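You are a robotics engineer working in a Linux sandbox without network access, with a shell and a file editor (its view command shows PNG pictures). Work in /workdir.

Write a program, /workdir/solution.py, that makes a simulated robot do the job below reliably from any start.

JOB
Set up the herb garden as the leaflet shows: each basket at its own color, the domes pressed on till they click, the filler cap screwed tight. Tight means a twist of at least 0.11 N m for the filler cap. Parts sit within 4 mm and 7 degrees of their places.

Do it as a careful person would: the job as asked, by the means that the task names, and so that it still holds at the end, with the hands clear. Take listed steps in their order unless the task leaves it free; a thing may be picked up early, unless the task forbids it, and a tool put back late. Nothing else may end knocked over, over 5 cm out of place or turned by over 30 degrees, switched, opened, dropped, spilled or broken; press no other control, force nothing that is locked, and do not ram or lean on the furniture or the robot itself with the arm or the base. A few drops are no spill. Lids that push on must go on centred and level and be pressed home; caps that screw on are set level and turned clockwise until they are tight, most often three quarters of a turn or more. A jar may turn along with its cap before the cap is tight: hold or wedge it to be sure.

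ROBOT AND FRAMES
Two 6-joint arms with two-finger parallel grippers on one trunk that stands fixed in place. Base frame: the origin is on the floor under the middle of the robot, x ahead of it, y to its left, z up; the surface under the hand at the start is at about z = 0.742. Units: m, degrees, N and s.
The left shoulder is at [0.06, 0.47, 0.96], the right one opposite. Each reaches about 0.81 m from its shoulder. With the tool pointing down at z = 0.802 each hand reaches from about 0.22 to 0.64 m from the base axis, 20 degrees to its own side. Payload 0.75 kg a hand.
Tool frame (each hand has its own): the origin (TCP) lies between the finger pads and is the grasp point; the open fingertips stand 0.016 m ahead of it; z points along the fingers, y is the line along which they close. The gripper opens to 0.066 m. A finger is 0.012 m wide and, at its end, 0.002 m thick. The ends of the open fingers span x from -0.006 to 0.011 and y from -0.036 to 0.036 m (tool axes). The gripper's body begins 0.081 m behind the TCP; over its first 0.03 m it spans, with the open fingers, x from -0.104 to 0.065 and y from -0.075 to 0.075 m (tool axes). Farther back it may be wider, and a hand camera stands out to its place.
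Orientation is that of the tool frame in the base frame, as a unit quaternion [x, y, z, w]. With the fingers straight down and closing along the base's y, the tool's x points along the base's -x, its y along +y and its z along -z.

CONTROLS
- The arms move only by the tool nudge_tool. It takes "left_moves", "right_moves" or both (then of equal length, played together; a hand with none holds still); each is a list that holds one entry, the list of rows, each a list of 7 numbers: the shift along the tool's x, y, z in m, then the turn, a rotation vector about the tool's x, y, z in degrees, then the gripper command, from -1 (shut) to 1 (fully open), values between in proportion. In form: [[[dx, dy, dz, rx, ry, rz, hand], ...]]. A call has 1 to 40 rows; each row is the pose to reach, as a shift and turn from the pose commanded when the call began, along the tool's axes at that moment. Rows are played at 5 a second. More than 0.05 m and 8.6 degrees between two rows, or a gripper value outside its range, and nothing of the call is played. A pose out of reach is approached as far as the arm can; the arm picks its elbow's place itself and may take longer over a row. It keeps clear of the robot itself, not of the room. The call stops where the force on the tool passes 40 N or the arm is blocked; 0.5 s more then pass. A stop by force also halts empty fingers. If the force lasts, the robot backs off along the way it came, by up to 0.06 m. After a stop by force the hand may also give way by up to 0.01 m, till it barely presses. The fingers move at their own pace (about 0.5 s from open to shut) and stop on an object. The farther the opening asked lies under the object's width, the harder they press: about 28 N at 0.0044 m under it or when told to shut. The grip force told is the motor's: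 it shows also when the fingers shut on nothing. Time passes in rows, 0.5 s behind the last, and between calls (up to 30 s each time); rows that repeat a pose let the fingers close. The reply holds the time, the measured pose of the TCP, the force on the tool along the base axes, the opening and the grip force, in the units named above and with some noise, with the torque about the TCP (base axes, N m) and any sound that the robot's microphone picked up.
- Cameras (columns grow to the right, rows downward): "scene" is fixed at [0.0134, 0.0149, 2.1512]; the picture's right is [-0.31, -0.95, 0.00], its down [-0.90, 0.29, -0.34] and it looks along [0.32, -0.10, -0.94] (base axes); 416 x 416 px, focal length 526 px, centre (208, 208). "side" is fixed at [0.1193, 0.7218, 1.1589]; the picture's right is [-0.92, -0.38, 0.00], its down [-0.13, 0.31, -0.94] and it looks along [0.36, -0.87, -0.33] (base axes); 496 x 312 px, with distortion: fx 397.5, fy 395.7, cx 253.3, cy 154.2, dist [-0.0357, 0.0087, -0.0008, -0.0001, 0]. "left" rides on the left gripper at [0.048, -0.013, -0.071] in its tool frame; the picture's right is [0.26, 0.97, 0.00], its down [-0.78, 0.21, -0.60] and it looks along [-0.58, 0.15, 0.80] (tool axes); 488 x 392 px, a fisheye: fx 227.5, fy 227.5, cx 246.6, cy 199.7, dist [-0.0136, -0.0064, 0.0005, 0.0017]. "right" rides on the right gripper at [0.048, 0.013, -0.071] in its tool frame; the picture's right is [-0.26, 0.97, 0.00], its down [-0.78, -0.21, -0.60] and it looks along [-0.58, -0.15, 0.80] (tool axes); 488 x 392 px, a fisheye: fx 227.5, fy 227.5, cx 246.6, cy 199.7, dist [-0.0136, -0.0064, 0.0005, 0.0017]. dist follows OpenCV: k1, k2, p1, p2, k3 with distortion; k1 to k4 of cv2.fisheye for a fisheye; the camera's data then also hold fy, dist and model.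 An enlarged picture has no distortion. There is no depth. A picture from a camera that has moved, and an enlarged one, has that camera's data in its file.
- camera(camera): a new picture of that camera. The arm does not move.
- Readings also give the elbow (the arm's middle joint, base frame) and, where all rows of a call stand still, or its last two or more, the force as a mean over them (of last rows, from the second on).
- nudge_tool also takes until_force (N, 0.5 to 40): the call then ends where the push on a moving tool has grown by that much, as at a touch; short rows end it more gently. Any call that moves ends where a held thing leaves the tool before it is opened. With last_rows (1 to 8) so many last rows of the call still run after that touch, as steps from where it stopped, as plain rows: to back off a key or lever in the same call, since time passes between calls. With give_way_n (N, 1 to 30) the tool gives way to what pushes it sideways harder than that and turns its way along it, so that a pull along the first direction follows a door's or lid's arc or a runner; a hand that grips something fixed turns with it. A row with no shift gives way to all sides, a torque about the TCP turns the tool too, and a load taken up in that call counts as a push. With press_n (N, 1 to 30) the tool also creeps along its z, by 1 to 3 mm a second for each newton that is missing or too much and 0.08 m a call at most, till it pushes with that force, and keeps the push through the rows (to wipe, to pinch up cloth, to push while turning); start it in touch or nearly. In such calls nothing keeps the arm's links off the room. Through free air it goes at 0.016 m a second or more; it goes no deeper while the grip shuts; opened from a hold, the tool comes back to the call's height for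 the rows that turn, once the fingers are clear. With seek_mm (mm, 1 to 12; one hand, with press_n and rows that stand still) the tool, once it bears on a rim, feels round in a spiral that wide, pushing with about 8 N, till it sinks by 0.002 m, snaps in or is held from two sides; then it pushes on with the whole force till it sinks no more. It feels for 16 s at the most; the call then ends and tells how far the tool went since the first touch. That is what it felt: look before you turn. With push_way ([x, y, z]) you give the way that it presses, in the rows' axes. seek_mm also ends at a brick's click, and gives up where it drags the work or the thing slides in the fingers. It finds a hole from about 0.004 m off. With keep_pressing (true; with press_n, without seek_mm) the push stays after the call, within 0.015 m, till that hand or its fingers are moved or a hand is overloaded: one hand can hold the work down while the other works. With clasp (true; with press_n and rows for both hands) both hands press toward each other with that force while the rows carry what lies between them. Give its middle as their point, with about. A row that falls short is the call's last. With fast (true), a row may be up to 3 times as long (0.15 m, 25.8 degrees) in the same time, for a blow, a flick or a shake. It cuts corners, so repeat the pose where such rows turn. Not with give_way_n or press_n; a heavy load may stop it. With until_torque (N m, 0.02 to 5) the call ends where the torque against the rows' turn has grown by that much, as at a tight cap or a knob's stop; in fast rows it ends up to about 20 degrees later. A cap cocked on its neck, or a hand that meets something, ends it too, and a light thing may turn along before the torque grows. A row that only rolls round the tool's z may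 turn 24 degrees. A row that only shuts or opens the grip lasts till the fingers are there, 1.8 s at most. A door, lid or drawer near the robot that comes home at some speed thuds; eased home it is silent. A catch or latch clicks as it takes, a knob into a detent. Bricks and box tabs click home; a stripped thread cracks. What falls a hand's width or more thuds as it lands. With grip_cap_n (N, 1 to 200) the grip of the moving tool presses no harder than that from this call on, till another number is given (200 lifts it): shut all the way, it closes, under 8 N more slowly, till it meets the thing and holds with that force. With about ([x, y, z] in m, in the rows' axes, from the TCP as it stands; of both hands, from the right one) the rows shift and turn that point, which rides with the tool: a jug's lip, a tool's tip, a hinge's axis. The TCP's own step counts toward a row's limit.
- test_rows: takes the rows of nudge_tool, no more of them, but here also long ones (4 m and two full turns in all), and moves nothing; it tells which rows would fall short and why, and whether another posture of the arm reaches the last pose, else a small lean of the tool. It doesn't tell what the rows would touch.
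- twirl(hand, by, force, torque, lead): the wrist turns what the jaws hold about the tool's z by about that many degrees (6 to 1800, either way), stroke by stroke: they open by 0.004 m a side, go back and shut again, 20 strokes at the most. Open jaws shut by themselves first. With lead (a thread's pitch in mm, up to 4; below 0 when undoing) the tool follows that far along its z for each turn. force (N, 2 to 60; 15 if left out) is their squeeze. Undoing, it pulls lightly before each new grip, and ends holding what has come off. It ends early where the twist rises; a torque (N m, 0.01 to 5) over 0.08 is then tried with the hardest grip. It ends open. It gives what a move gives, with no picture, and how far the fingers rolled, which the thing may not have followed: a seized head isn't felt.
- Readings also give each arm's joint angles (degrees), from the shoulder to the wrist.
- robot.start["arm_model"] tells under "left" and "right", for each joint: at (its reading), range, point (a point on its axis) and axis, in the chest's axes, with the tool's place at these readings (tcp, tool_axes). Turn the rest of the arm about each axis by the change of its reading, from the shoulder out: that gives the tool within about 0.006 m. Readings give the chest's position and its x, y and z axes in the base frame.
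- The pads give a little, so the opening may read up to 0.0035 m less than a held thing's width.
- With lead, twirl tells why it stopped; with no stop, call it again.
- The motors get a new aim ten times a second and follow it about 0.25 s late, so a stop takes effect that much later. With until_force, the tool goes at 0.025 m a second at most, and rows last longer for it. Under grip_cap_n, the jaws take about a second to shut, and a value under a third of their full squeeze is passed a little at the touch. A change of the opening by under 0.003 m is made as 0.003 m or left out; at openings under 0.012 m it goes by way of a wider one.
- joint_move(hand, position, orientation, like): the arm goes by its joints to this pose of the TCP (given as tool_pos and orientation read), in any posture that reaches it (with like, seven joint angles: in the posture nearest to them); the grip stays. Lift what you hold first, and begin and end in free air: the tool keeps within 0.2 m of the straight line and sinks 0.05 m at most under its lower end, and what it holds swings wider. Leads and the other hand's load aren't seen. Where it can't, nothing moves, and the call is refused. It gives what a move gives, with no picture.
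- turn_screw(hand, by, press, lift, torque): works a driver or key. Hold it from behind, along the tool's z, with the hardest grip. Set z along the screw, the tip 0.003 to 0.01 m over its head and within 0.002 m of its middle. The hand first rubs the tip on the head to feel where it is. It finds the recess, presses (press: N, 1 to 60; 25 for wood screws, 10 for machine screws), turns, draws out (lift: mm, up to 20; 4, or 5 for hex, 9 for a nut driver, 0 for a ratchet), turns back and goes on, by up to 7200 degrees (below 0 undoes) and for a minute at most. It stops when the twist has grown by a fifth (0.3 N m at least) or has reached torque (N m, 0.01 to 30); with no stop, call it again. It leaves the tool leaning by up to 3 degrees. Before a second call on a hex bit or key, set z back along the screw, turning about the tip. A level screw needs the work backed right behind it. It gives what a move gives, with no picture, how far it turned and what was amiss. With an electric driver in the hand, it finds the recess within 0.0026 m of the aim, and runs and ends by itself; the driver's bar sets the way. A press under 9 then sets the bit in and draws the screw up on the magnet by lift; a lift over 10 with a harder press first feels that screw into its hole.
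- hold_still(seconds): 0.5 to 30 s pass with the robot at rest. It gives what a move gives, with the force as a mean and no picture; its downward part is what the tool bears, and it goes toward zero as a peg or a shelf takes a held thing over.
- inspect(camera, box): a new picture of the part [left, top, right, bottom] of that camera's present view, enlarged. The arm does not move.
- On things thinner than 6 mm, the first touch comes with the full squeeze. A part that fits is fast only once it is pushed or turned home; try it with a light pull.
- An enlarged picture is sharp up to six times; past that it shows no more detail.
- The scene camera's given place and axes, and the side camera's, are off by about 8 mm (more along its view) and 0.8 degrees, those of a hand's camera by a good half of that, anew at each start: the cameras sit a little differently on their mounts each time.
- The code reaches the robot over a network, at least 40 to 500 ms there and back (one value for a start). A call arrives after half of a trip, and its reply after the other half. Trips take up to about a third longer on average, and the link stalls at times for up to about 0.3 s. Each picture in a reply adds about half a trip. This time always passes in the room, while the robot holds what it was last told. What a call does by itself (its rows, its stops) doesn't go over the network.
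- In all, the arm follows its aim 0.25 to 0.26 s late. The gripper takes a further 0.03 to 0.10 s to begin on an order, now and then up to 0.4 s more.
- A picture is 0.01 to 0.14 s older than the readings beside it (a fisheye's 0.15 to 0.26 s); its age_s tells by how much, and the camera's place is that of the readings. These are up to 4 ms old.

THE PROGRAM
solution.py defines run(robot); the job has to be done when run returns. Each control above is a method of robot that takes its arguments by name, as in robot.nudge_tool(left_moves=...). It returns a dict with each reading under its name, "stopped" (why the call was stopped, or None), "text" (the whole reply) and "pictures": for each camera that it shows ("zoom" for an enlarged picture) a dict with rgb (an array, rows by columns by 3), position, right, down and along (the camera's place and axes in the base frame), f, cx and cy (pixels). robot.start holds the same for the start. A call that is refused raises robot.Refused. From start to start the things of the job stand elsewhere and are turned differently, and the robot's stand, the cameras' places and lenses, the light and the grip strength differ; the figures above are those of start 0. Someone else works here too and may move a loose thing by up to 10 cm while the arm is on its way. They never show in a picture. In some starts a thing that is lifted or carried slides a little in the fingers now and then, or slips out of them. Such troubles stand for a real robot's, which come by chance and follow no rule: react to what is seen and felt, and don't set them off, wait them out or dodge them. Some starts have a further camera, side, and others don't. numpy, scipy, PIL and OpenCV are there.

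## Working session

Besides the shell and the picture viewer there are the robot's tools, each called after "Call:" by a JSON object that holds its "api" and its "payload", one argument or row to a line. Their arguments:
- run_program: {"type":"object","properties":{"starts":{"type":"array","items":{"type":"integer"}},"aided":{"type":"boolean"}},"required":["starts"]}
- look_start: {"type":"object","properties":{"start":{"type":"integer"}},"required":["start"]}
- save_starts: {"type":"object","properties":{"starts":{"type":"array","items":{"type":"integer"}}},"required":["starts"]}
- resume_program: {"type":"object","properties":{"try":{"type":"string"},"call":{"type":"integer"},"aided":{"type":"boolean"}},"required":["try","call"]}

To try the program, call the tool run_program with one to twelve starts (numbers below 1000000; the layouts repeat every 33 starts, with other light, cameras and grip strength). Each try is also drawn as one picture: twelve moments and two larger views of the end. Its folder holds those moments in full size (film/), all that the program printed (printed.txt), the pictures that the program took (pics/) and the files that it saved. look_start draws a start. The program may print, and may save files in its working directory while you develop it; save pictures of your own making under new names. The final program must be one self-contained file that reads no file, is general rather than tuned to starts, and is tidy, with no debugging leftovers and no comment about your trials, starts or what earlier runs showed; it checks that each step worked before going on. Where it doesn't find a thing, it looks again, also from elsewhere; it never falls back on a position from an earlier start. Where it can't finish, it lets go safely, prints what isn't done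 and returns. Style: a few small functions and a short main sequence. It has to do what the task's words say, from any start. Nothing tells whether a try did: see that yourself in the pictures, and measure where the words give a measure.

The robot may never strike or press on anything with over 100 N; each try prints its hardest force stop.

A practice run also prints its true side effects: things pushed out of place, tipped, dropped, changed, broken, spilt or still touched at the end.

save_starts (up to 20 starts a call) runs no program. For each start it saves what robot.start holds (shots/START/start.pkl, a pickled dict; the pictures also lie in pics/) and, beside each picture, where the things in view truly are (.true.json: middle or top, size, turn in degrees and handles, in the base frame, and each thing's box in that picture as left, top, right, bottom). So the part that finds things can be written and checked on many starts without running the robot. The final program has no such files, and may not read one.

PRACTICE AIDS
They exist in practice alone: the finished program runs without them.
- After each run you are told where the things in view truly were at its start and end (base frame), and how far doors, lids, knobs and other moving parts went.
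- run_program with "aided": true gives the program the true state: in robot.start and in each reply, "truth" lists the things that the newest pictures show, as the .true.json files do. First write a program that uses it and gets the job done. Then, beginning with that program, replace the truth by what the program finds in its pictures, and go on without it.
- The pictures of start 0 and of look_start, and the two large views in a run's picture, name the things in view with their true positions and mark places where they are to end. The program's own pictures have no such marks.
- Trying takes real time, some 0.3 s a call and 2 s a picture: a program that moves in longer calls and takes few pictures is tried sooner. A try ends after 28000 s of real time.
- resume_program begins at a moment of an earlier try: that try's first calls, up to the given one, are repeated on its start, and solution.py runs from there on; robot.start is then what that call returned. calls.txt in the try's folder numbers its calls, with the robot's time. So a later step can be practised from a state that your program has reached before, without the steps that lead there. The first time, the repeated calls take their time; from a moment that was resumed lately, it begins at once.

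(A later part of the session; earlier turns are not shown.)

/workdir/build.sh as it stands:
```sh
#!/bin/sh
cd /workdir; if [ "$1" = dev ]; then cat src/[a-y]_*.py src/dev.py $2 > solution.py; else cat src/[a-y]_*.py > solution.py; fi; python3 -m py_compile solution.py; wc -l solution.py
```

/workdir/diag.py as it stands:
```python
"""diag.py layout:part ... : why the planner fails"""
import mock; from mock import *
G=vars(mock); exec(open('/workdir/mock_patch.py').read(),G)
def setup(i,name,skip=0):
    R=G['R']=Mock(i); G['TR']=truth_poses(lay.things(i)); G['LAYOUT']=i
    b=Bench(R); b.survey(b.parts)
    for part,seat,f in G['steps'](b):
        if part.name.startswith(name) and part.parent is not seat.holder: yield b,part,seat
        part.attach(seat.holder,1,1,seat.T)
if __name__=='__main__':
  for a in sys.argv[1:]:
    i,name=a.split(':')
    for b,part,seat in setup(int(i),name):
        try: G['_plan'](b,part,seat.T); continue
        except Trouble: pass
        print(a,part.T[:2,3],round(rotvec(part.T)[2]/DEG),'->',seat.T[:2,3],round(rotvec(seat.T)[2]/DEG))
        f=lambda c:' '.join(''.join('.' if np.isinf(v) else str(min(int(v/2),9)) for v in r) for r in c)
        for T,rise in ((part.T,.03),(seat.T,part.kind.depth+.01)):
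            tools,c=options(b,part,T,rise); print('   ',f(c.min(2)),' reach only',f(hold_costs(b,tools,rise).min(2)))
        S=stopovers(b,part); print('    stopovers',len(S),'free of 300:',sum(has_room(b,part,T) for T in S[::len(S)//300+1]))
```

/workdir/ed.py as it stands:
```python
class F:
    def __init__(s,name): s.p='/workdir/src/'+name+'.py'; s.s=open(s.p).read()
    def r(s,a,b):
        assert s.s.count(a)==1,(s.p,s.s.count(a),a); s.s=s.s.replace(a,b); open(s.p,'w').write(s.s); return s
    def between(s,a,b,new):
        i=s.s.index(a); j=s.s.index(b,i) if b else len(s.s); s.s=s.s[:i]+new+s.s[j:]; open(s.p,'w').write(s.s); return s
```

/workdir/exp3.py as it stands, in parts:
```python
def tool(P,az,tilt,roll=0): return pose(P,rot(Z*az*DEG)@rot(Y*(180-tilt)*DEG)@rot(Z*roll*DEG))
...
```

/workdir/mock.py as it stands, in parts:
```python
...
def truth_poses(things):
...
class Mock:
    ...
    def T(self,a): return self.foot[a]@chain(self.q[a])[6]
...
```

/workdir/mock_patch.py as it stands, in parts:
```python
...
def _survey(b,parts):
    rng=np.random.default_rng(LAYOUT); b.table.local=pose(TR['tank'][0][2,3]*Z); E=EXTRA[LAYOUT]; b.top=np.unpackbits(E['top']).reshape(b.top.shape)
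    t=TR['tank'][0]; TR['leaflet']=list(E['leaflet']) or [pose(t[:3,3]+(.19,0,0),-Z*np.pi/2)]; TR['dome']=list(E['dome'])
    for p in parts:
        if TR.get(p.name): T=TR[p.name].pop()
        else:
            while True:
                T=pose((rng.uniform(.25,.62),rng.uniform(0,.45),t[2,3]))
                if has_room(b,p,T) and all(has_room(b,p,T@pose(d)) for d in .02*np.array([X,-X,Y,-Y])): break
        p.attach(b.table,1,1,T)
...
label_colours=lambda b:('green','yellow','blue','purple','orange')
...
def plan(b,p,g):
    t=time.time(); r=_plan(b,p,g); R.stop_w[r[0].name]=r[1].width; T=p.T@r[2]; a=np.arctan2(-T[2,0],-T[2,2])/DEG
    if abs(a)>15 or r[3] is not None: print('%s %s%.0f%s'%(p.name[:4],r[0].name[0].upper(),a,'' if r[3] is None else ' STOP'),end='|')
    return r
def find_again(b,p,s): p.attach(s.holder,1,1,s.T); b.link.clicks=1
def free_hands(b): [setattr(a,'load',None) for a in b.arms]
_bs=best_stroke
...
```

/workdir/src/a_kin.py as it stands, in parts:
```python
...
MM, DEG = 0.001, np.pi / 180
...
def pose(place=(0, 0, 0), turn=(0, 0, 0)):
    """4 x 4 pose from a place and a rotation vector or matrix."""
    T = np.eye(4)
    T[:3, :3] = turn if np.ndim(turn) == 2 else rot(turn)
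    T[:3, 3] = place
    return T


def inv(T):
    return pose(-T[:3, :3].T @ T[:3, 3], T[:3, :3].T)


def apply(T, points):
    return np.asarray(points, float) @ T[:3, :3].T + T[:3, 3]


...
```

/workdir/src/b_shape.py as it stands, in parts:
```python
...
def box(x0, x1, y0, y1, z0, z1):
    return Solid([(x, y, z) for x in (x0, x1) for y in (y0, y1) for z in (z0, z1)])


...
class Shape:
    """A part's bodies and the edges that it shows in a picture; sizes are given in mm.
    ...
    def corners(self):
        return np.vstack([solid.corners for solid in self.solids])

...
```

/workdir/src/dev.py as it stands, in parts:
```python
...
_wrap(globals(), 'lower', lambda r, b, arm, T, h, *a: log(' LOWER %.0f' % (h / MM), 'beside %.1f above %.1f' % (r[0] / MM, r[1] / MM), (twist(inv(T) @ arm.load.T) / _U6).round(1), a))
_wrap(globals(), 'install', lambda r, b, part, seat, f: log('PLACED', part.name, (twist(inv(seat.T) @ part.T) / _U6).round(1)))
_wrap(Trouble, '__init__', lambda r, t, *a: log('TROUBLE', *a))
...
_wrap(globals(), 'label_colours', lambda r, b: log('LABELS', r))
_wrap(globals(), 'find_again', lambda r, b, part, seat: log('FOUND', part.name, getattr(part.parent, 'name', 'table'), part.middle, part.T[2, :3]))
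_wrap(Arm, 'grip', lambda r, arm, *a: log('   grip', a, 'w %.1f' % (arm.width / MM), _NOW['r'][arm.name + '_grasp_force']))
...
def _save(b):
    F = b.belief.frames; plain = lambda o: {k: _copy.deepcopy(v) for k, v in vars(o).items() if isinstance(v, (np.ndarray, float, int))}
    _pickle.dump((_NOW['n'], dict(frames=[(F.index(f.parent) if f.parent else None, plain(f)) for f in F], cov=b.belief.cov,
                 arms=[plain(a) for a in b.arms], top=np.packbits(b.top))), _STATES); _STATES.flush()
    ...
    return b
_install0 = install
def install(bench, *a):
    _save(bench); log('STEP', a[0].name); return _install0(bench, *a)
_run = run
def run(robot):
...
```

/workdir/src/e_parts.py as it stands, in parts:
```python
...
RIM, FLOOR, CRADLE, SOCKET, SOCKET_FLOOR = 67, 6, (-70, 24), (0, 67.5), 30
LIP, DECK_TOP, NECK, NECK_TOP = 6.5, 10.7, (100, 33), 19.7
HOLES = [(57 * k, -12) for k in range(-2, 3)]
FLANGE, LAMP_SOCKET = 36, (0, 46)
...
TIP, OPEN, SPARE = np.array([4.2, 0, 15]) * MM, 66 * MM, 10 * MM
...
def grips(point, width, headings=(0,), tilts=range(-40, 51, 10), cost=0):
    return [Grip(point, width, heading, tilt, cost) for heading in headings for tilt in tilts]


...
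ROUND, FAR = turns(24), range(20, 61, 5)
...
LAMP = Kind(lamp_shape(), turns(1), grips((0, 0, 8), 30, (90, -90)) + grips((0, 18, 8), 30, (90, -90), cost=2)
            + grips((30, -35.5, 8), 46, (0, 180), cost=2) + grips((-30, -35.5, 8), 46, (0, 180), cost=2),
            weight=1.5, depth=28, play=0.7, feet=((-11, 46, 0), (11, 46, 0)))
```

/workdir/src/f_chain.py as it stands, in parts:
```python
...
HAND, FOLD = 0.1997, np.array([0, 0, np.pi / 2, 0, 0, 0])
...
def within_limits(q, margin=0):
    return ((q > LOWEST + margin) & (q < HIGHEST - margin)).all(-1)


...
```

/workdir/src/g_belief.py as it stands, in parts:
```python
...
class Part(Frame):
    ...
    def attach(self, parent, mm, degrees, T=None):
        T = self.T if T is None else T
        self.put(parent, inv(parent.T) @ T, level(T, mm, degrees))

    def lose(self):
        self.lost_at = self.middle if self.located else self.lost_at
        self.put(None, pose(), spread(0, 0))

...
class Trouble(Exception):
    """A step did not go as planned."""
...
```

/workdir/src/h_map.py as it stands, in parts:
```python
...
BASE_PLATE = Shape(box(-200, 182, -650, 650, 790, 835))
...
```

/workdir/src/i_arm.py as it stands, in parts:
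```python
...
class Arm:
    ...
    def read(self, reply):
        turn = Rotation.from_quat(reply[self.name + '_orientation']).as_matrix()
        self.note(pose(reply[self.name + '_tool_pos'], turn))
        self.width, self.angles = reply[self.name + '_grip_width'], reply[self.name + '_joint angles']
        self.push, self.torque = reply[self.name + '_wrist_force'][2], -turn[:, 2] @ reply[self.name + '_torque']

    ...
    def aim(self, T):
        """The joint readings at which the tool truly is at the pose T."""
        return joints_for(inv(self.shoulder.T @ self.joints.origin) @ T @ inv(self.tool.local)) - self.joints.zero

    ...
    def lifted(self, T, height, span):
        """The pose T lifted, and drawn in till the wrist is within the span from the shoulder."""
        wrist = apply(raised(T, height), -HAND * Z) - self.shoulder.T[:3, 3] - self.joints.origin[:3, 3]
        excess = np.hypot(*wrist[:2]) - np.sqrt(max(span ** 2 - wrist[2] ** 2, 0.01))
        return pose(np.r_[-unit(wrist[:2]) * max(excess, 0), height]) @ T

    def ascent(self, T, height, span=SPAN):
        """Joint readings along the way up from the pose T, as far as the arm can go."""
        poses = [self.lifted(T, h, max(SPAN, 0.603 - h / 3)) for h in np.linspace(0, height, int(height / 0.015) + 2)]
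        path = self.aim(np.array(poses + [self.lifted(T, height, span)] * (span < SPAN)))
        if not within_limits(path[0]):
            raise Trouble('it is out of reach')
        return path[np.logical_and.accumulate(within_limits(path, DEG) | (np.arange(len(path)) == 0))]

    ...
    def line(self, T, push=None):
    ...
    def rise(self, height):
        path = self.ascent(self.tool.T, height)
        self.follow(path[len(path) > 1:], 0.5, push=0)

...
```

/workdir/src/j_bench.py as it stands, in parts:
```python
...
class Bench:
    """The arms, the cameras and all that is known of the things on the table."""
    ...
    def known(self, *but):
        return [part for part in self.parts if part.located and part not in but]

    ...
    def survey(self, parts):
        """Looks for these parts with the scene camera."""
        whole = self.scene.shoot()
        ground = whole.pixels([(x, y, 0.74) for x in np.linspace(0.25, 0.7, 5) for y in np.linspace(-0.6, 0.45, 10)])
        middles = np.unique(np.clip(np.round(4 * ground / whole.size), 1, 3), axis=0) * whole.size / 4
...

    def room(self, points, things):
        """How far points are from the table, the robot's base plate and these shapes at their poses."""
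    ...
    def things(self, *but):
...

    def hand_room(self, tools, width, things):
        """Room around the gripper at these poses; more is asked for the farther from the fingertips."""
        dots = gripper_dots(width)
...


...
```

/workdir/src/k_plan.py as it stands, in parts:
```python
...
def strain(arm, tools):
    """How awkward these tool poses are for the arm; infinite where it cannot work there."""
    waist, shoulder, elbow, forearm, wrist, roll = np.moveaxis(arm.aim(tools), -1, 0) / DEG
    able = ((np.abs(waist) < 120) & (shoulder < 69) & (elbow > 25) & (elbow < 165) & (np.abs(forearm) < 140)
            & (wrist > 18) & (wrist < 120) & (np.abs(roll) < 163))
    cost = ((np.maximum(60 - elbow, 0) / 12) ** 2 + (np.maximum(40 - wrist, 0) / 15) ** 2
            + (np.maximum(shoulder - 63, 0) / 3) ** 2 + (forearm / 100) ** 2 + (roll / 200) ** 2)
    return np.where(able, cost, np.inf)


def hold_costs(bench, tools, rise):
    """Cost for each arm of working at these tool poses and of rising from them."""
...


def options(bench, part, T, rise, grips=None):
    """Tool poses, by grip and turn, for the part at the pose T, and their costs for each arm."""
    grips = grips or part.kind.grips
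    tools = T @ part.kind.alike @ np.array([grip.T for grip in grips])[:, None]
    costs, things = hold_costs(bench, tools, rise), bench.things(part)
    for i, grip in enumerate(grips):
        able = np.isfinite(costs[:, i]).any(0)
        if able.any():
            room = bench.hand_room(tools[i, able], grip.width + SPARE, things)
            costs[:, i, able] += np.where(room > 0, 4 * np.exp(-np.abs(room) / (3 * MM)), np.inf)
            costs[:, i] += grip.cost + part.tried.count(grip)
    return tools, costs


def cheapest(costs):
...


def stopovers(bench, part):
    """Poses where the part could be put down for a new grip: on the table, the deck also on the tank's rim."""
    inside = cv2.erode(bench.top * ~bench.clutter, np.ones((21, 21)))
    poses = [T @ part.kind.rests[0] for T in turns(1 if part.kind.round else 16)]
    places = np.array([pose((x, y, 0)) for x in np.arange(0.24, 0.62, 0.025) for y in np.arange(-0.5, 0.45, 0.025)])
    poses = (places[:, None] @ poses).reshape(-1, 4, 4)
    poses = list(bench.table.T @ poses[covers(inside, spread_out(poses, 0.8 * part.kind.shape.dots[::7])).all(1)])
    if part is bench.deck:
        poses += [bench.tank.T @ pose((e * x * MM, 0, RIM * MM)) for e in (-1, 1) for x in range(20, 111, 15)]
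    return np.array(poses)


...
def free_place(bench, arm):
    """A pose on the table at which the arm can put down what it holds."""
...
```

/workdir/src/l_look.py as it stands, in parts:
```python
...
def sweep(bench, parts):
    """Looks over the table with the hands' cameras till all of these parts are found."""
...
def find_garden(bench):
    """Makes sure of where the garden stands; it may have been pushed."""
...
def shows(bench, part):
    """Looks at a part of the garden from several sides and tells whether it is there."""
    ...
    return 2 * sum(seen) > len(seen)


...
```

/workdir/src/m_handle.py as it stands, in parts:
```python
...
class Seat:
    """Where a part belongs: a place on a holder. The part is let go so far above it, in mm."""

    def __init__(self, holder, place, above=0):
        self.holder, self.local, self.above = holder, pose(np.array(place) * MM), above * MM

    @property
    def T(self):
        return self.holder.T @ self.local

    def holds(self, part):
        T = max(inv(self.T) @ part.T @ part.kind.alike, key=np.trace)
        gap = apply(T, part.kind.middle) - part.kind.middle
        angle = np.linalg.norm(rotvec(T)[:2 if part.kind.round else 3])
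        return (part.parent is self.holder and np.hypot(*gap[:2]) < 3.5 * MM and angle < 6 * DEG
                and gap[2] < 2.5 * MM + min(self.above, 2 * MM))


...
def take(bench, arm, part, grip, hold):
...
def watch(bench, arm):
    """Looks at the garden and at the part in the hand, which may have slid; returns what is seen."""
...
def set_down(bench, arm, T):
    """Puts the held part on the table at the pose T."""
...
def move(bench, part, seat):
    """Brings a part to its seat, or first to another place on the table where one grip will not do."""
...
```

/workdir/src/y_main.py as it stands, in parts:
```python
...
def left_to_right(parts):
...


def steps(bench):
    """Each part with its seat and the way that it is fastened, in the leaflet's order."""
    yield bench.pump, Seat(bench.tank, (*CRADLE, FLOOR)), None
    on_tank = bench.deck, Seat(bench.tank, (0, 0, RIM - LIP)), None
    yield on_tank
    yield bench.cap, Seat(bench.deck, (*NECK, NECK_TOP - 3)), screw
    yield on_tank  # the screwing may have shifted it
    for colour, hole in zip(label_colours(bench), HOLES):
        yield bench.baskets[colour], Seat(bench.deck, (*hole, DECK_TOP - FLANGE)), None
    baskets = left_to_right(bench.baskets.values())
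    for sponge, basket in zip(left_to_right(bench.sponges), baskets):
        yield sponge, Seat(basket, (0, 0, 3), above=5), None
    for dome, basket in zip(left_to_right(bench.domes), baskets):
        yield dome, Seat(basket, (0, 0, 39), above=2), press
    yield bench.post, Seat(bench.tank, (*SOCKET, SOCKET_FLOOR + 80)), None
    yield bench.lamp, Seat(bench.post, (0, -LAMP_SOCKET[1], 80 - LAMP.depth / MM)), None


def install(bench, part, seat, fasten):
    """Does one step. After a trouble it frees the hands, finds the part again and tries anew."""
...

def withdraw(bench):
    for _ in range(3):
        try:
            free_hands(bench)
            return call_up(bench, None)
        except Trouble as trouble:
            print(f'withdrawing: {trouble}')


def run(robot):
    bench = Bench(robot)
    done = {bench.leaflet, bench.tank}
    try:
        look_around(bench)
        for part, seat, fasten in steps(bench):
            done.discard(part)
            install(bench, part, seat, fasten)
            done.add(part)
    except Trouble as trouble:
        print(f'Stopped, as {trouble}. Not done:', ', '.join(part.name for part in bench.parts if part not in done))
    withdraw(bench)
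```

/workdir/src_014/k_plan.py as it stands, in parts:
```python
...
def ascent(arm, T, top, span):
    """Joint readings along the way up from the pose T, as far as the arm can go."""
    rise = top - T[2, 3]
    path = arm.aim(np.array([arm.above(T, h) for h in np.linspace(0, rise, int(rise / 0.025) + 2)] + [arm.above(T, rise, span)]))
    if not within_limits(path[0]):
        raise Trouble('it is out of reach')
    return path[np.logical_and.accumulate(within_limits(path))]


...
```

View /workdir/v/a.png

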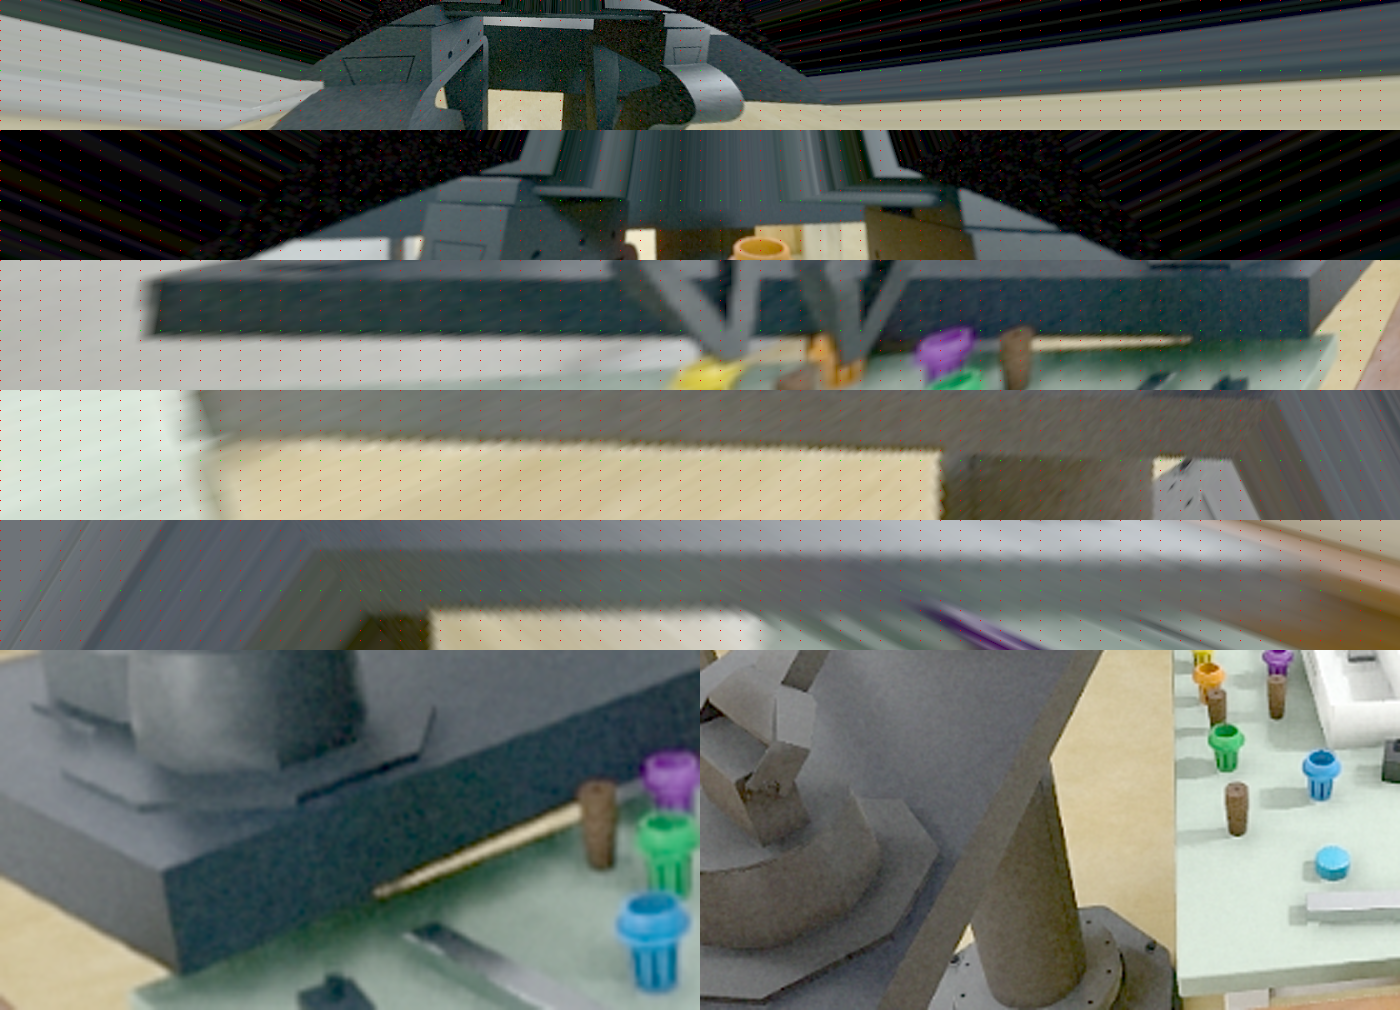

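```bash
cd /workdir && python3 - <<'E'
from ed import F
F('h_map').r("box(-200, 182, -650, 650, 790, 835)","box(-200, 180, -620, 620, 773, 835)")
e=F('e_parts')
e.r("grips((0, 0, 38), 10, range(0, 180, 30), range(0, 51, 10), 3), weight=0.6, depth=8,\n            feet","grips((0, 0, 38), 10, range(0, 180, 30), (0, 10, 20), 3)\n            + grips((0, 0, 41), 10, range(0, 180, 30), FAR, 4), weight=0.6, depth=8,\n            feet")
e.r('''grips((0, 18, 8), 30, (90, -90), cost=2)
''','''grips((0, 18, 8), 30, (90, -90), cost=2)
            + grips((0, -3, 12), 30, (90,), FAR, 3) + grips((0, 6, 12), 30, (90,), FAR, 3)
''')
k=F('k_plan')
k.r('''    tools, taking = options(bench, part, part.T, 0.03)
''','''    tools, taking = options(bench, part, part.T, 0.03)
    taking = np.maximum(taking, hold_costs(bench, pose(overhang(part) * X) @ tools, 0.03))
''').r('''def plan(''','''def overhang(part):
    """How far a part has to be drawn out from under the robot's base plate before it can be lifted."""
    return max(BASE_PLATE.corners()[:, 0].max() + 0.012 - apply(part.T, part.kind.shape.corners())[:, 0].min(), 0)


def plan(''').r("islice(free, 12)","islice(free, 12 if part.kind.round else 60)")
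F('m_handle').r('''    arm.rise(0.04)
    watch(bench, arm)
''','''    if overhang(part):
        arm.line(pose((overhang(part), 0, 4 * MM)) @ arm.tool.T, push=0)
    arm.rise(0.04)
    watch(bench, arm)
''')
E
python3 diag.py 25:deck 26:deck 28:deck 7:pump 10:purp 32:lamp; cat > t.py <<'E'
from diag import *
f=lambda c:' '.join(''.join('.' if np.isinf(v) else str(min(int(v/2),9)) for v in r) for r in c)
for i in (15,18):
    R=G['R']=Mock(i); G['TR']=truth_poses(lay.things(i)); G['LAYOUT']=i
    b=Bench(R); b.survey(b.parts)
    for p in b.sponges:
        tools,c=options(b,p,p.T,.03)
        if c.min()>9:
            print(i,p.T[:2,3],f(c.min(2))); h=hold_costs(b,tools,.03).min(0)
            print([(g,round(b.hand_room(tools[g][np.isfinite(h[g])],.034,b.things(p)).max()/MM)) for g in range(len(h)) if np.isfinite(h[g]).any()])
print([(round(np.arctan2(-g.T[2,0],-g.T[2,2])/DEG),g.cost) for g in LAMP.grips if g.cost==3])
E
python3 t.py
```

```text
25:deck [0.29 0.26] 93 -> [ 0.48 -0.02] -111
    ..1000023..100001... ....................  reach only 211000012.110000112. ....................
    .................... 2103............0124  reach only .................... 2103............0124
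    stopovers 6128 free of 300: 4
32:lamp [ 0.73 -0.24] -102 -> [0.53 0.03] -81
    ................................................................................ ................................................................................  reach only ................................................................................ ................................................................................
    .........................55.............5....656.......3............2235221..... .........................6....................763.............45................  reach only .........................44.............4....444.......2............1124110..... .........................5....................552.............34................
    stopovers 4596 free of 300: 98
15 [ 0.63 -0.01] ................... .................9.
[(9, -4), (15, -2), (16, 0), (17, 3), (18, -2)]
18 [ 0.68 -0.08] ................... ...................
[(9, -5), (15, -3), (16, -5), (17, -5), (18, -5)]
[(20, 3), (25, 3), (30, 3), (35, 3), (40, 3), (20, 3), (25, 3), (30, 3), (35, 3), (40, 3), (45, 3), (50, 3)]
```

```bash
cd /workdir && cat > t.py <<'E'
from diag import *
f=lambda c:' '.join(''.join('.' if np.isinf(v) else str(min(int(v/2),9)) for v in r) for r in c)
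for b,p,seat in setup(25,'deck'):
    for T in stopovers(b,p)[-14:-7]: tools,c=options(b,p,T,.03); print(T[:2,3],f(c.min(2)),f(hold_costs(b,tools,.03).min(2)))
    print(b.arms[0].aim(tools[9,0])/DEG)
for b,p,seat in setup(32,'lamp'):
    a=b.arms[1]; o=[]
    for g in LAMP.grips:
        T=p.T@g.T; w=apply(T,-HAND*Z)-a.foot[:3,3]; o.append((np.linalg.norm(w),apply(g.T,TIP)/MM,a.aim(T)/DEG,np.arctan2(-g.T[2,0],-g.T[2,2])/DEG))
    for x in sorted(o,key=lambda x:x[0])[:6]: print('%.3f'%x[0],*x[1:])
    print(p.T)
E
python3 t.py
```

```text
[0.49 0.  ] .................... 211.............2124 .................... 211.............2124
[0.49 0.02] .................... 213..............124 .................... 213..............124
[0.5  0.03] .................... 12...............224 .................... 12...............224
[0.5  0.04] .................... 23................24 .................... 23................24
[0.51 0.06] .........8.......... 2.................34 .........8.......... 2.................34
[0.51 0.07] .........7.......... 3.................54 .........7.......... 3.................54
[0.52 0.09] .........75......... ...................5 .........75......... ...................5
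[-24.48  66.59  32.6  -50.64  81.45  94.86]
0.581 [ 0.    9.06 12.  ] [ 26.43  69.57  44.06 -53.81  36.15  74.84] 49.99999999999999
0.590 [ 0.    8.83 12.  ] [ 25.66  71.23  37.83 -41.66  40.53  62.68] 45.00000000000001
0.591 [ 0.   21.06  8.  ] [ 25.7   73.53  36.61 -49.87  37.78  69.58] 49.99999999999999
0.592 [ 0.   -0.43 12.  ] [ 25.37  71.15  35.5  -33.59  44.85  55.54] 40.000000000000014
0.599 [ 26.94 -35.5    8.  ] [  4.62  77.23  28.94  52.84  67.08 -92.29] 49.99999999999999
0.600 [ 0.    8.57 12.  ] [ 24.85  74.89  27.85 -31.31  47.89  52.05] 40.000000000000014
[[-0.21  0.98  0.    0.73]
 [-0.98 -0.21  0.   -0.24]
 [ 0.    0.    1.    0.73]
 [ 0.    0.    0.    1.  ]]
```

```bash
cd /workdir && python3 - <<'E'
from ed import F
e=F('e_parts')
e.r("grips((0, -3, 12), 30, (90,), FAR, 3) + grips((0, 6, 12), 30, (90,), FAR, 3)","grips((0, -3, 12), 30, (90,), FAR, 3) + grips((0, 2, 14), 30, (90,), FAR, 4)")
k=F('k_plan')
k.r("(shoulder < 69)","(shoulder < 69.7)")
k.r("np.where(room > 0, 4 * np.exp(-np.abs(room) / (3 * MM)), np.inf)","np.where(room > -4 * MM, 4 * np.exp(-room.clip(-4 * MM) / (3 * MM)), np.inf)")
k.r('''pose((e * x * MM, 0, RIM * MM)) for e in (-1, 1) for x in range(20, 111, 15)]''','''pose((x * MM, 0, RIM * MM), turn * DEG * Z)
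                  for x in range(-105, 106, 15) for turn in (-30, -15, 0, 15, 30) if abs(x) > 15]''')
k.r("def options(bench, part, T, rise, grips=None):","def options(bench, part, T, rise, grips=None, obstacles=()):").r("rise), bench.things(part)\n","rise), bench.things(part) + list(obstacles)\n")
F('i_arm').r("within_limits(path, DEG) | (np.arange(len(path)) == 0))]","within_limits(path))]")
m=F('m_handle')
m.r('''def free_hands(''','''def hemmed_in(bench, part):
    """Whether a part will be much harder to reach once the garden before it has grown."""
    grown = [(Shape(box(-150, 150, -55, 55, 0, 100)), bench.tank.T)]
    now, later = (options(bench, part, part.T, 0.03, obstacles=things)[1].min() for things in ([], grown))
    return later > max(now + 3, 12)


def fetch(bench, part):
    """Moves a part to a free place on the table."""
    tools, costs = options(bench, part, part.T, 0.03)
    a, g, k = cheapest(costs)
    take(bench, bench.arms[a], part, part.kind.grips[g], inv(part.T) @ tools[g, k])
    set_down(bench, bench.arms[a], free_place(bench, bench.arms[a]))
    return True


def free_hands(''')
m.between("def find_again(",None,'''def find_again(bench, part, seat=None):
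    """Looks for a part in its seat and on the table."""
    if seat and part.parent is seat.holder and shows(bench, part):
        return
    part.lose()
    find_garden(bench)
    bench.survey([part])
    if seat and not part.located:
        part.attach(seat.holder, (1.5, 1.5, 3), 3, seat.T)
        if not shows(bench, part):
            part.lose()
    sweep(bench, [part])
''')
y=F('y_main')
y.between("def install(","def withdraw(",'''def install(bench, part, seat):
    if not seat.holds(part):
        move(bench, part, seat)
    if seat.holds(part) and seat.fasten:
        seat.fasten(bench, part, seat)
        return True
    return seat.holds(part)


def attempt(work, bench, part, *seat):
    """Repeats a piece of work till it is done. After a trouble it frees the hands and finds the part again."""
    bench.link.clicks, troubled = 0, False
    for _ in range(9):
        try:
            if troubled:
                free_hands(bench)
                find_again(bench, part, *seat)
                troubled = False
            if work(bench, part, *seat):
                return
        except Trouble as trouble:
            print(f'{part.name}: {trouble}')
            troubled = True
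    raise Trouble(f'the {part.name} could not be fitted')


''')
y.between("def steps(","def install(",'''def steps(bench):
    """Each part with its seat, in the leaflet's order."""
    yield bench.pump, Seat(bench.tank, (*CRADLE, FLOOR))
    on_tank = bench.deck, Seat(bench.tank, (0, 0, RIM - LIP))
    yield on_tank
    yield bench.cap, Seat(bench.deck, (*NECK, NECK_TOP - 3), fasten=screw)
    yield on_tank  # the screwing may have shifted it
    for colour, hole in zip(label_colours(bench), HOLES):
        yield bench.baskets[colour], Seat(bench.deck, (*hole, DECK_TOP - FLANGE))
    baskets = left_to_right(bench.baskets.values())
    for sponge, basket in zip(left_to_right(bench.sponges), baskets):
        yield sponge, Seat(basket, (0, 0, 3), above=5)
    for dome, basket in zip(left_to_right(bench.domes), baskets):
        yield dome, Seat(basket, (0, 0, 39), above=2, fasten=press)
    yield bench.post, Seat(bench.tank, (*SOCKET, SOCKET_FLOOR + 80))
    yield bench.lamp, Seat(bench.post, (0, -LAMP_SOCKET[1], 80 - LAMP.depth / MM))


''')
y.r('''        for part, seat, fasten in steps(bench):
            done.discard(part)
            install(bench, part, seat, fasten)
''','''        for part in bench.known(*done, bench.pump, bench.deck):
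            if hemmed_in(bench, part):
                attempt(fetch, bench, part)
        for part, seat in steps(bench):
            done.discard(part)
            attempt(install, bench, part, seat)
''')
m.r('''The part is let go so far above it, in mm."""

    def __init__(self, holder, place, above=0):
        self.holder, self.local, self.above = holder, pose(np.array(place) * MM), above * MM''','''The part is let go so far above it, in mm, and maybe fastened."""

    def __init__(self, holder, place, above=0, fasten=None):
        self.holder, self.local, self.above, self.fasten = holder, pose(np.array(place) * MM), above * MM, fasten''')
F('dev').r("lambda r, b, part, seat, f: log('PLACED', part.name,","lambda r, b, part, seat: r and log('PLACED', part.name,").r("lambda r, b, part, seat: log('FOUND'","lambda r, b, part, *a: log('FOUND'").between("_install0 = install","_run = run",'''_attempt0 = attempt
def attempt(work, bench, *a):
    _save(bench); log('STEP', a[0].name); return _attempt0(work, bench, *a)
''')
s=open('diag.py').read().replace("part,seat,f in","part,seat in"); open('diag.py','w').write(s)
s=open('mock_patch.py').read().replace("def find_again(b,p,s): p.attach(s.holder,1,1,s.T);","def find_again(b,p,s=None): s and p.attach(s.holder,1,1,s.T);").replace("if abs(a)>15 or r[3] is not None: print","if os.environ.get('V') or (p.name=='deck' and r[3] is not None): print").replace("' STOP')","' STOP%.2f'%r[3][2,3])").replace("TR['dome']=list(E['dome'])","TR['dome']=[T for T in E['dome'] if LAYOUT!=11 or T[0,3]<.68]")
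s+='''_fetch=fetch
def fetch(b,p):
    print('FETCH',p.name,end='|'); R.stop_w={k:p.kind.grips[0].width for k in R.stop_w}; return _fetch(b,p)
'''
open('mock_patch.py','w').write(s)
E
cat > mockall.sh <<'E'
cd /workdir; (python3 mock.py $(seq 0 16) > v/m1.txt 2>&1 &  python3 mock.py $(seq 17 32) > v/m2.txt 2>&1; wait); cat v/m1.txt v/m2.txt | sed 's/ calls.*cpu//' | cut -c1-260
E
sh mockall.sh
```

```text
STROKE R-0 x210|layout 0 t 965 19
STROKE R20 x180|layout 1 t 936 28
deck L0 STOP0.80|STROKE R-0 x210|layout 2 t 968 33
FETCH sponge|STROKE L-0 x210|layout 3 t 984 25
STROKE R-0 x210|layout 4 t 934 26
STROKE R20 x210|layout 5 t 937 27
STROKE R-20 x210|layout 6 t 933 28
STROKE R-0 x210|layout 7 t 884 16
STROKE L30 x120|layout 8 t 1037 27
FETCH dome|STROKE R-20 x210|layout 9 t 915 15
STROKE R-20 x210|layout 10 t 913 27
STROKE L40 x60|layout 11 t 1139 26
STROKE R-20 x210|layout 12 t 944 26
STROKE R-20 x210|layout 13 t 932 25
STROKE R20 x150|layout 14 t 950 27
FETCH sponge|STROKE R30 x90|layout 15 t 990 25
STROKE R-0 x210|layout 16 t 972 28
FETCH dome|STROKE R-0 x210|layout 17 t 976 27
FETCH sponge|STROKE R-0 x210|layout 18 t 1024 33
deck L0 STOP0.74|STROKE R-0 x210|layout 19 t 924 24
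STROKE R20 x150|layout 20 t 926 24
deck L-40 STOP0.80|STROKE R20 x180|layout 21 t 1003 31
STROKE R-0 x210|layout 22 t 957 37
STROKE R-0 x210|layout 23 t 921 25
deck L-20 STOP0.80|STROKE R-0 x210|layout 24 t 946 26
deck L-30 STOP0.82|STROKE R-0 x210|layout 25 t 956 25
STROKE R-0 x210|layout 26 t 914 25
STROKE R-0 x210|layout 27 t 902 25
STROKE L30 x150|layout 28 t 990 22
STROKE R20 x150|layout 29 t 940 25
deck L0 STOP0.74|STROKE R20 x150|layout 30 t 981 26
STROKE R-20 x210|layout 31 t 934 25
STROKE R30 x90|layout 32 t 961 19
```

```bash
cd /workdir && ./build.sh dev && python3 -m pyflakes solution.py 2>/dev/null | head
```

```text
1909 solution.py
```

Call:
{"api": "run_program", "payload": {
  "starts": [35,37]
}}

```text
start 35: the program ran to its end; ended at 851 s after 583 calls; force stops 0; side effects: none; picture: runs/017_start35/film.png
truly, at the start (base frame, m): herb garden tank middle [0.521, -0.077, 0.771], turned -81.0 degrees; garden pump middle [0.638, -0.157, 0.761], turned -170.0 degrees; herb garden deck middle [0.295, 0.165, 0.753], turned -79.0 degrees; green pod basket middle [0.363, -0.311, 0.763], turned -107.0 degrees; peat sponge middle [0.669, -0.241, 0.766], turned 62.0 degrees; yellow pod basket middle [0.334, -0.041, 0.763], turned 143.0 degrees; peat sponge middle [0.444, -0.206, 0.766], turned 28.0 degrees; blue pod basket middle [0.352, -0.394, 0.763], turned -169.0 degrees; peat sponge middle [0.626, -0.059, 0.766], turned -36.0 degrees; purple pod basket middle [0.383, -0.225, 0.763], turned -112.0 degrees; peat sponge middle [0.61, -0.248, 0.766], turned 4.0 degrees; orange pod basket middle [0.383, -0.157, 0.763], turned -86.0 degrees; peat sponge middle [0.324, -0.26, 0.766], turned 16.0 degrees; lamp post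 middle [0.454, -0.476, 0.746], turned -61.0 degrees; grow lamp middle [0.724, -0.365, 0.754], turned 5.0 degrees; filler cap middle [0.485, -0.381, 0.746], turned 113.0 degrees
truly, at the end (base frame, m): herb garden tank middle [0.521, -0.078, 0.771], turned -81.0 degrees; garden pump middle [0.521, -0.007, 0.767], turned 98.0 degrees; herb garden deck middle [0.507, -0.081, 0.813], turned -81.0 degrees; green pod basket middle [0.478, 0.031, 0.798], turned 6.0 degrees; peat sponge middle [0.669, -0.241, 0.766], turned 62.0 degrees; yellow pod basket middle [0.486, -0.028, 0.798], turned 150.0 degrees; peat sponge middle [0.498, -0.008, 0.831], turned -152.0 degrees; blue pod basket middle [0.497, -0.083, 0.798], turned -69.0 degrees; peat sponge middle [0.478, 0.03, 0.804], turned 19.0 degrees; purple pod basket middle [0.505, -0.138, 0.798], turned 153.0 degrees; peat sponge middle [0.61, -0.248, 0.766], turned 4.0 degrees; orange pod basket middle [0.515, -0.196, 0.798], turned -107.0 degrees; peat sponge middle [0.324, -0.26, 0.766], turned 16.0 degrees; lamp post middle [0.454, -0.476, 0.746], turned -61.0 degrees; grow lamp middle [0.724, -0.365, 0.754], turned 5.0 degrees; filler cap middle [0.556, -0.174, 0.818], turned -177.0 degrees
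sponge: it is not between the fingers
sponge: it does not show in its place
sponge: it does not show in its place
sponge: it is not where it was
sponge: it is not where it was
sponge: it is not where it was
sponge: it is not where it was
sponge: it is not where it was
sponge: it is not where it was
sponge: it is not where it was
sponge: it is not where it was
Stopped, as the sponge could not be fitted. Not done: lamp, post, sponge, sponge, sponge, sponge, dome, dome, dome, dome, dome

start 37: the program ran to its end; ended at 1296 s after 793 calls; force stops 0; side effects: none; picture: runs/017_start37/film.png
truly, at the start (base frame, m): herb garden tank middle [0.465, -0.113, 0.771], turned -95.0 degrees; garden pump middle [0.245, -0.527, 0.761], turned -135.0 degrees; herb garden deck middle [0.32, 0.15, 0.753], turned -92.0 degrees; green pod basket middle [0.381, -0.32, 0.763], turned -117.0 degrees; peat sponge middle [0.306, -0.307, 0.766], turned 56.0 degrees; yellow pod basket middle [0.338, -0.096, 0.763], turned -90.0 degrees; peat sponge middle [0.305, -0.149, 0.766], turned -128.0 degrees; blue pod basket middle [0.284, -0.391, 0.763], turned 109.0 degrees; peat sponge middle [0.595, -0.096, 0.766], turned -30.0 degrees; purple pod basket middle [0.249, -0.208, 0.763], turned -106.0 degrees; peat sponge middle [0.594, -0.247, 0.766], turned 72.0 degrees; orange pod basket middle [0.246, -0.043, 0.763], turned -96.0 degrees; peat sponge middle [0.255, -0.108, 0.766], turned -63.0 degrees; lamp post middle [0.308, -0.466, 0.746], turned -95.0 degrees; grow lamp middle [0.531, -0.403, 0.753], turned -86.0 degrees; filler cap middle [0.402, -0.395, 0.746], turned -76.0 degrees
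truly, at the end (base frame, m): herb garden tank middle [0.466, -0.113, 0.771], turned -95.0 degrees; garden pump middle [0.482, -0.045, 0.767], turned 85.0 degrees; herb garden deck middle [0.452, -0.111, 0.813], turned -95.0 degrees; green pod basket middle [0.45, 0.005, 0.798], turned -148.0 degrees; peat sponge middle [0.431, -0.225, 0.804], turned 10.0 degrees; yellow pod basket middle [0.444, -0.054, 0.798], turned -96.0 degrees; peat sponge middle [0.44, -0.112, 0.804], turned -148.0 degrees; blue pod basket middle [0.439, -0.112, 0.798], turned 137.0 degrees; peat sponge middle [0.449, 0.005, 0.804], turned -33.0 degrees; purple pod basket middle [0.435, -0.167, 0.798], turned -23.0 degrees; peat sponge middle [0.435, -0.167, 0.804], turned 82.0 degrees; orange pod basket middle [0.43, -0.225, 0.798], turned -120.0 degrees; peat sponge middle [0.445, -0.053, 0.804], turned -110.0 degrees; lamp post middle [0.317, 0.1, 0.746], turned -22.0 degrees; grow lamp middle [0.531, -0.403, 0.753], turned -86.0 degrees; filler cap middle [0.477, -0.214, 0.817], turned -52.0 degrees
post: it does not go in
post: it is not where it was
post: it is not where it was
post: it is not where it was
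post: it is not where it was
post: it is not where it was
post: it is not where it was
post: it is not where it was
Stopped, as the post could not be fitted. Not done: lamp, post
```

```bash
cd /workdir; grep -E "PLAN|PLACED|TEXT|END|TROUB|FOUND|STROKE|LABELS" runs/017_start35/dev.txt | cut -c1-130 | head -48
```

```text
  51   94 p25 PLAN pump [ 0.64 -0.16] right tilt -20 width 0.03 stop [ 0.29 -0.15]
  69  134 p32 PLAN pump [ 0.29 -0.15] right tilt -30 width 0.04 stop None
  88  161 p40 PLACED pump [-1.3 -1.  -3.1 -0.6  2.3 -0.8]
  88  161 p40 PLAN deck [0.29 0.16] right tilt -40 width 0.012 stop None
 130  214 p59 PLACED deck [ 0.1 -0.3  0.6 -0.3 -0.2  0.1]
 130  214 p59 PLAN filler cap [ 0.48 -0.38] right tilt 20 width 0.033 stop None
 174  284 p74  STROKE [0 0 0 0 0 0 0] [99.8 33.4 16.2  0.1 -0.5 -0.4]
 186  313 p75  STROKE [0 0 0 0 0 0 0] [99.9 33.4 15.1  0.1 -0.5 -0.4]
 198  344 p76  STROKE [0 0 0 0 0 0 0] [100.1  33.3  13.6   0.2  -0.5  -0.4]
 208  368 p77  STROKE [0 0 0 1 1] [100.2  33.3  11.8   0.3  -0.3  -0.4]
 210  370 p78 PLACED filler cap [ 0.2  0.2 -6.   0.1 -0.4 -0.4]
 210  370 p78 PLACED deck [-0.6 -0.  -0.3 -0.1  0.   0.1]
 213  376 p80 LABELS ['green', 'yellow', 'blue', 'purple', 'orange']
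 213  376 p80 PLAN green basket [ 0.36 -0.31] right tilt 30 width 0.031 stop None
 232  404 p88 PLACED green basket [ 0.2  0.4  0.5  0.2 -0.2  0.1]
 232  404 p88 PLAN yellow basket [ 0.33 -0.04] right tilt 20 width 0.031 stop None
 251  428 p96 PLACED yellow basket [ 0.3  0.2  0.6 -0.2 -0.4 -0. ]
 251  428 p96 PLAN blue basket [ 0.35 -0.4 ] right tilt 10 width 0.031 stop None
 270  455 p104 PLACED blue basket [-1.3  1.   0.8  0.3  0.4 -0. ]
 270  455 p104 PLAN purple basket [ 0.38 -0.23] right tilt 0 width 0.031 stop None
 289  480 p112 PLACED purple basket [ 0.4  0.9  1.   0.1 -0.4  0.1]
 289  480 p112 PLAN orange basket [ 0.38 -0.16] right tilt 0 width 0.031 stop None
 308  507 p120 PLACED orange basket [-0.6  0.5  0.9  0.5  0.5 -0. ]
 308  507 p120 PLAN sponge [ 0.61 -0.11] right tilt -30 width 0.024 stop None
 319  523 p125 TROUBLE it is not between the fingers
 334  532 p137 FOUND sponge table [ 0.61 -0.11  0.77] [0. 0. 1.]
 334  532 p137 PLAN sponge [ 0.61 -0.11] right tilt 30 width 0.024 stop None
 361  576 p149 TROUBLE it does not show in its place
 383  604 p164 FOUND sponge table [0.45 0.1  0.75] [-0.    1.    0.07]
 383  604 p164 PLAN sponge [0.43 0.08] left tilt 46 width 0.024 stop None
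 402  640 p172 PLACED sponge [ 1.8 -1.2 -0.  -0.6 -0.1 -0.1]
 402  640 p172 PLAN sponge [ 0.44 -0.21] right tilt 20 width 0.024 stop None
 424  680 p181 TROUBLE it does not show in its place
 459  732 p203 FOUND sponge table [ 0.26 -0.2   0.75] [0.   1.   0.07]
 459  732 p203 PLAN sponge [ 0.26 -0.17] right tilt -46 width 0.024 stop None
 461  739 p204 TROUBLE it is not where it was
 476  746 p216 FOUND sponge table [0.48 0.66 0.75] [-0.    1.    0.07]
 476  746 p216 PLAN sponge [0.46 0.66] left tilt -36 width 0.024 stop None
 478  754 p217 TROUBLE it is not where it was
 493  761 p229 FOUND sponge table [0.48 0.66 0.75] [0.   1.   0.07]
 493  761 p229 PLAN sponge [0.46 0.66] left tilt -36 width 0.024 stop None
 495  769 p230 TROUBLE it is not where it was
 510  776 p242 FOUND sponge table [0.48 0.66 0.75] [0.   1.   0.07]
 510  776 p242 PLAN sponge [0.46 0.66] left tilt -31 width 0.024 stop None
 512  784 p243 TROUBLE it is not where it was
 527  791 p255 FOUND sponge table [0.48 0.66 0.75] [-0.01  1.    0.07]
 527  791 p255 PLAN sponge [0.46 0.66] left tilt -36 width 0.024 stop None
 529  799 p256 TROUBLE it is not where it was
```

```bash
cd /workdir && grep -E "PLACED|TEXT|END|TROUB|FOUND|STROKE|PLAN post" runs/017_start37/dev.txt | cut -c1-130 | head -42; cat show.py seg.sh low.sh
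```

```text
  60  115 p29 PLACED pump [ 0.8 -1.2 -0.7 -0.6  0.   0.3]
  88  155 p41 PLACED deck [ 0.3 -0.7 -0.  -0.1 -0.2  0. ]
 124  221 p52  STROKE [0 0 0 0 0 0 0] [100.1  33.3  16.   -0.1   0.6  -0.2]
 136  252 p53  STROKE [0 0 0 0 0 0 0] [100.2  33.2  15.1  -0.1   0.5  -0.2]
 148  284 p54  STROKE [0 0 0 0 0 0 0] [100.3  33.2  13.6   0.    0.7  -0.2]
 157  304 p55  STROKE [0 0 1 1] [100.3  33.2  11.8  -0.1   0.5  -0.2]
 159  306 p56 PLACED filler cap [ 0.2 -0.1 -5.7  0.   0.4 -0.2]
 159  306 p56 PLACED deck [ 0.6 -0.3 -0.3 -0.5 -0.1 -0. ]
 181  342 p66 PLACED green basket [ 1.3  1.1  0.2  0.3 -0.  -0.1]
 200  367 p74 PLACED yellow basket [-0.2  0.3  0.6 -0.1  0.  -0. ]
 221  396 p83 PLACED blue basket [ 0.2  0.3  0.4  0.3  0.2 -0.1]
 240  423 p91 PLACED purple basket [-1.   0.1  0.4  0.5  0.3  0.2]
 259  450 p99 PLACED orange basket [ 0.6 -0.2  0.5  0.   0.1 -0.1]
 278  476 p107 PLACED sponge [-1.8  1.3 -1.9  1.9  1.4 -0.2]
 299  506 p116 PLACED sponge [-0.8  1.3 -1.1  0.8  0.2  0.2]
 318  533 p124 PLACED sponge [ 0.1  0.4 -0.   0.1 -0.3  0.2]
 337  560 p132 PLACED sponge [-1.   1.4 -1.   0.5  0.4  0.3]
 356  586 p140 PLACED sponge [ 0.1 -0.1 -1.5  0.7 -0.2  0.1]
 389  639 p152    TEXT heard: snap
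 392  642 p153 PLACED dome [-0.1  0.2  2.2  0.6  1.4  0. ]
 421  699 p163    TEXT heard: snap
 424  703 p164 PLACED dome [-0.3 -0.3 -0.1  1.2  0.1  0. ]
 476  796 p183    TEXT heard: snap
 479  800 p184 PLACED dome [-0.2  0.2 -0.3 -0.6 -0.5  0. ]
 529  894 p202    TEXT heard: snap
 532  898 p203 PLACED dome [-0.3  0.2 -1.7  0.2  0.7 -0.1]
 582  990 p221    TEXT heard: snap
 585  993 p222 PLACED dome [ 0.1  0.3 -0.7  0.1 -0.4 -0.1]
 585  993 p222 PLAN post [ 0.31 -0.47] right tilt 0 width 0.022 stop [ 0.61 -0.5 ]
 599 1018 p227 PLAN post [ 0.62 -0.5 ] right tilt 18 width 0.022 stop None
 679 1112 p266 TROUBLE it does not go in
 698 1136 p278 FOUND post table [0.32 0.1  0.75] [-1.  0.  0.]
 698 1136 p278 PLAN post [0.32 0.1 ] right tilt 30 width 0.016 stop None
 700 1148 p279 TROUBLE it is not where it was
 713 1159 p289 FOUND post table [0.32 0.1  0.75] [-1.  0.  0.]
 713 1159 p289 PLAN post [0.32 0.1 ] right tilt 30 width 0.016 stop None
 715 1171 p290 TROUBLE it is not where it was
 728 1181 p300 FOUND post table [0.32 0.1  0.75] [-1.  0.  0.]
 728 1181 p300 PLAN post [0.32 0.1 ] right tilt 30 width 0.016 stop None
 730 1194 p301 TROUBLE it is not where it was
 743 1204 p311 FOUND post table [0.32 0.1  0.75] [-1.  0.  0.]
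 743 1204 p311 PLAN post [0.32 0.1 ] right tilt 30 width 0.016 stop None
"""show.py run start p1,p2.. [cols] [scale] [fits dir] : pictures with the fitted outlines (green found, red not)"""
import sys,pickle,glob,cv2,numpy as np,logs,mont
run,start,ps=sys.argv[1:4]; cols=int(sys.argv[4]) if len(sys.argv)>4 else 2; sc=float(sys.argv[5]) if len(sys.argv)>5 else 1.5
d=sys.argv[6] if len(sys.argv)>6 else glob.glob(f'runs/{int(run):03d}_*start{start}')[0]
P=[list(r['pictures'].values())[0] for n,k,r in logs.load(run,start)[1:] if r.get('pictures')]
F=[]
if d!='-':
  f=open(d+'/fits.pkl','rb')
  while True:
    try: F.append(pickle.load(f))
    except Exception: break
ims=[]
for p in ps.split(','):
    crop=p.endswith('c'); p=int(p.rstrip('c')); s=sc*(2 if crop else 1)
    im=cv2.resize(np.uint8(P[p-1]['rgb'])[:,:,::-1],None,fx=s,fy=s,interpolation=cv2.INTER_CUBIC)
    for n,name,share,px,found in F:
        if n==p:
            for q,ok in zip(px,found): cv2.circle(im,tuple(int(a) for a in ((q+0.5)*s-0.5)*16),13,(0,255,0) if ok>.5 else (0,0,255),-1,cv2.LINE_AA,4)
    if crop: h,w=im.shape[:2]; im=im[h//4:h*3//4,w//4:w*3//4].copy()
    cv2.putText(im,str(p),(3,16),0,.6,(0,255,255),2); ims.append(im)
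mont.mont(ims,'v/a.png',cols)
#!/bin/sh
# seg.sh run start from to [grep pattern]
awk -v a=$3 -v b=$4 '$1>=a && $1<=b' runs/$(printf %03d $1)_*start$2/dev.txt | grep -E "${5:-.}" | sed 's/  */ /g; s/ () {}//; s/\[ /[/g; s/ \]/]/g' | cut -d' ' -f2,4- | cut -c1-125
#!/bin/sh
# low.sh run start : compact insertion story
grep -E "LOWER|PLACED|TROUBLE" runs/$(printf %03d $1)_*start$2/dev.txt | awk '/LOWER/{printf "%s:%s/%s ", $5,$7,$9} /PLACED/{print "=>",$1,$3,$5,$6} /TROUBLE/{print}' | grep -E "${3:-.}"
```

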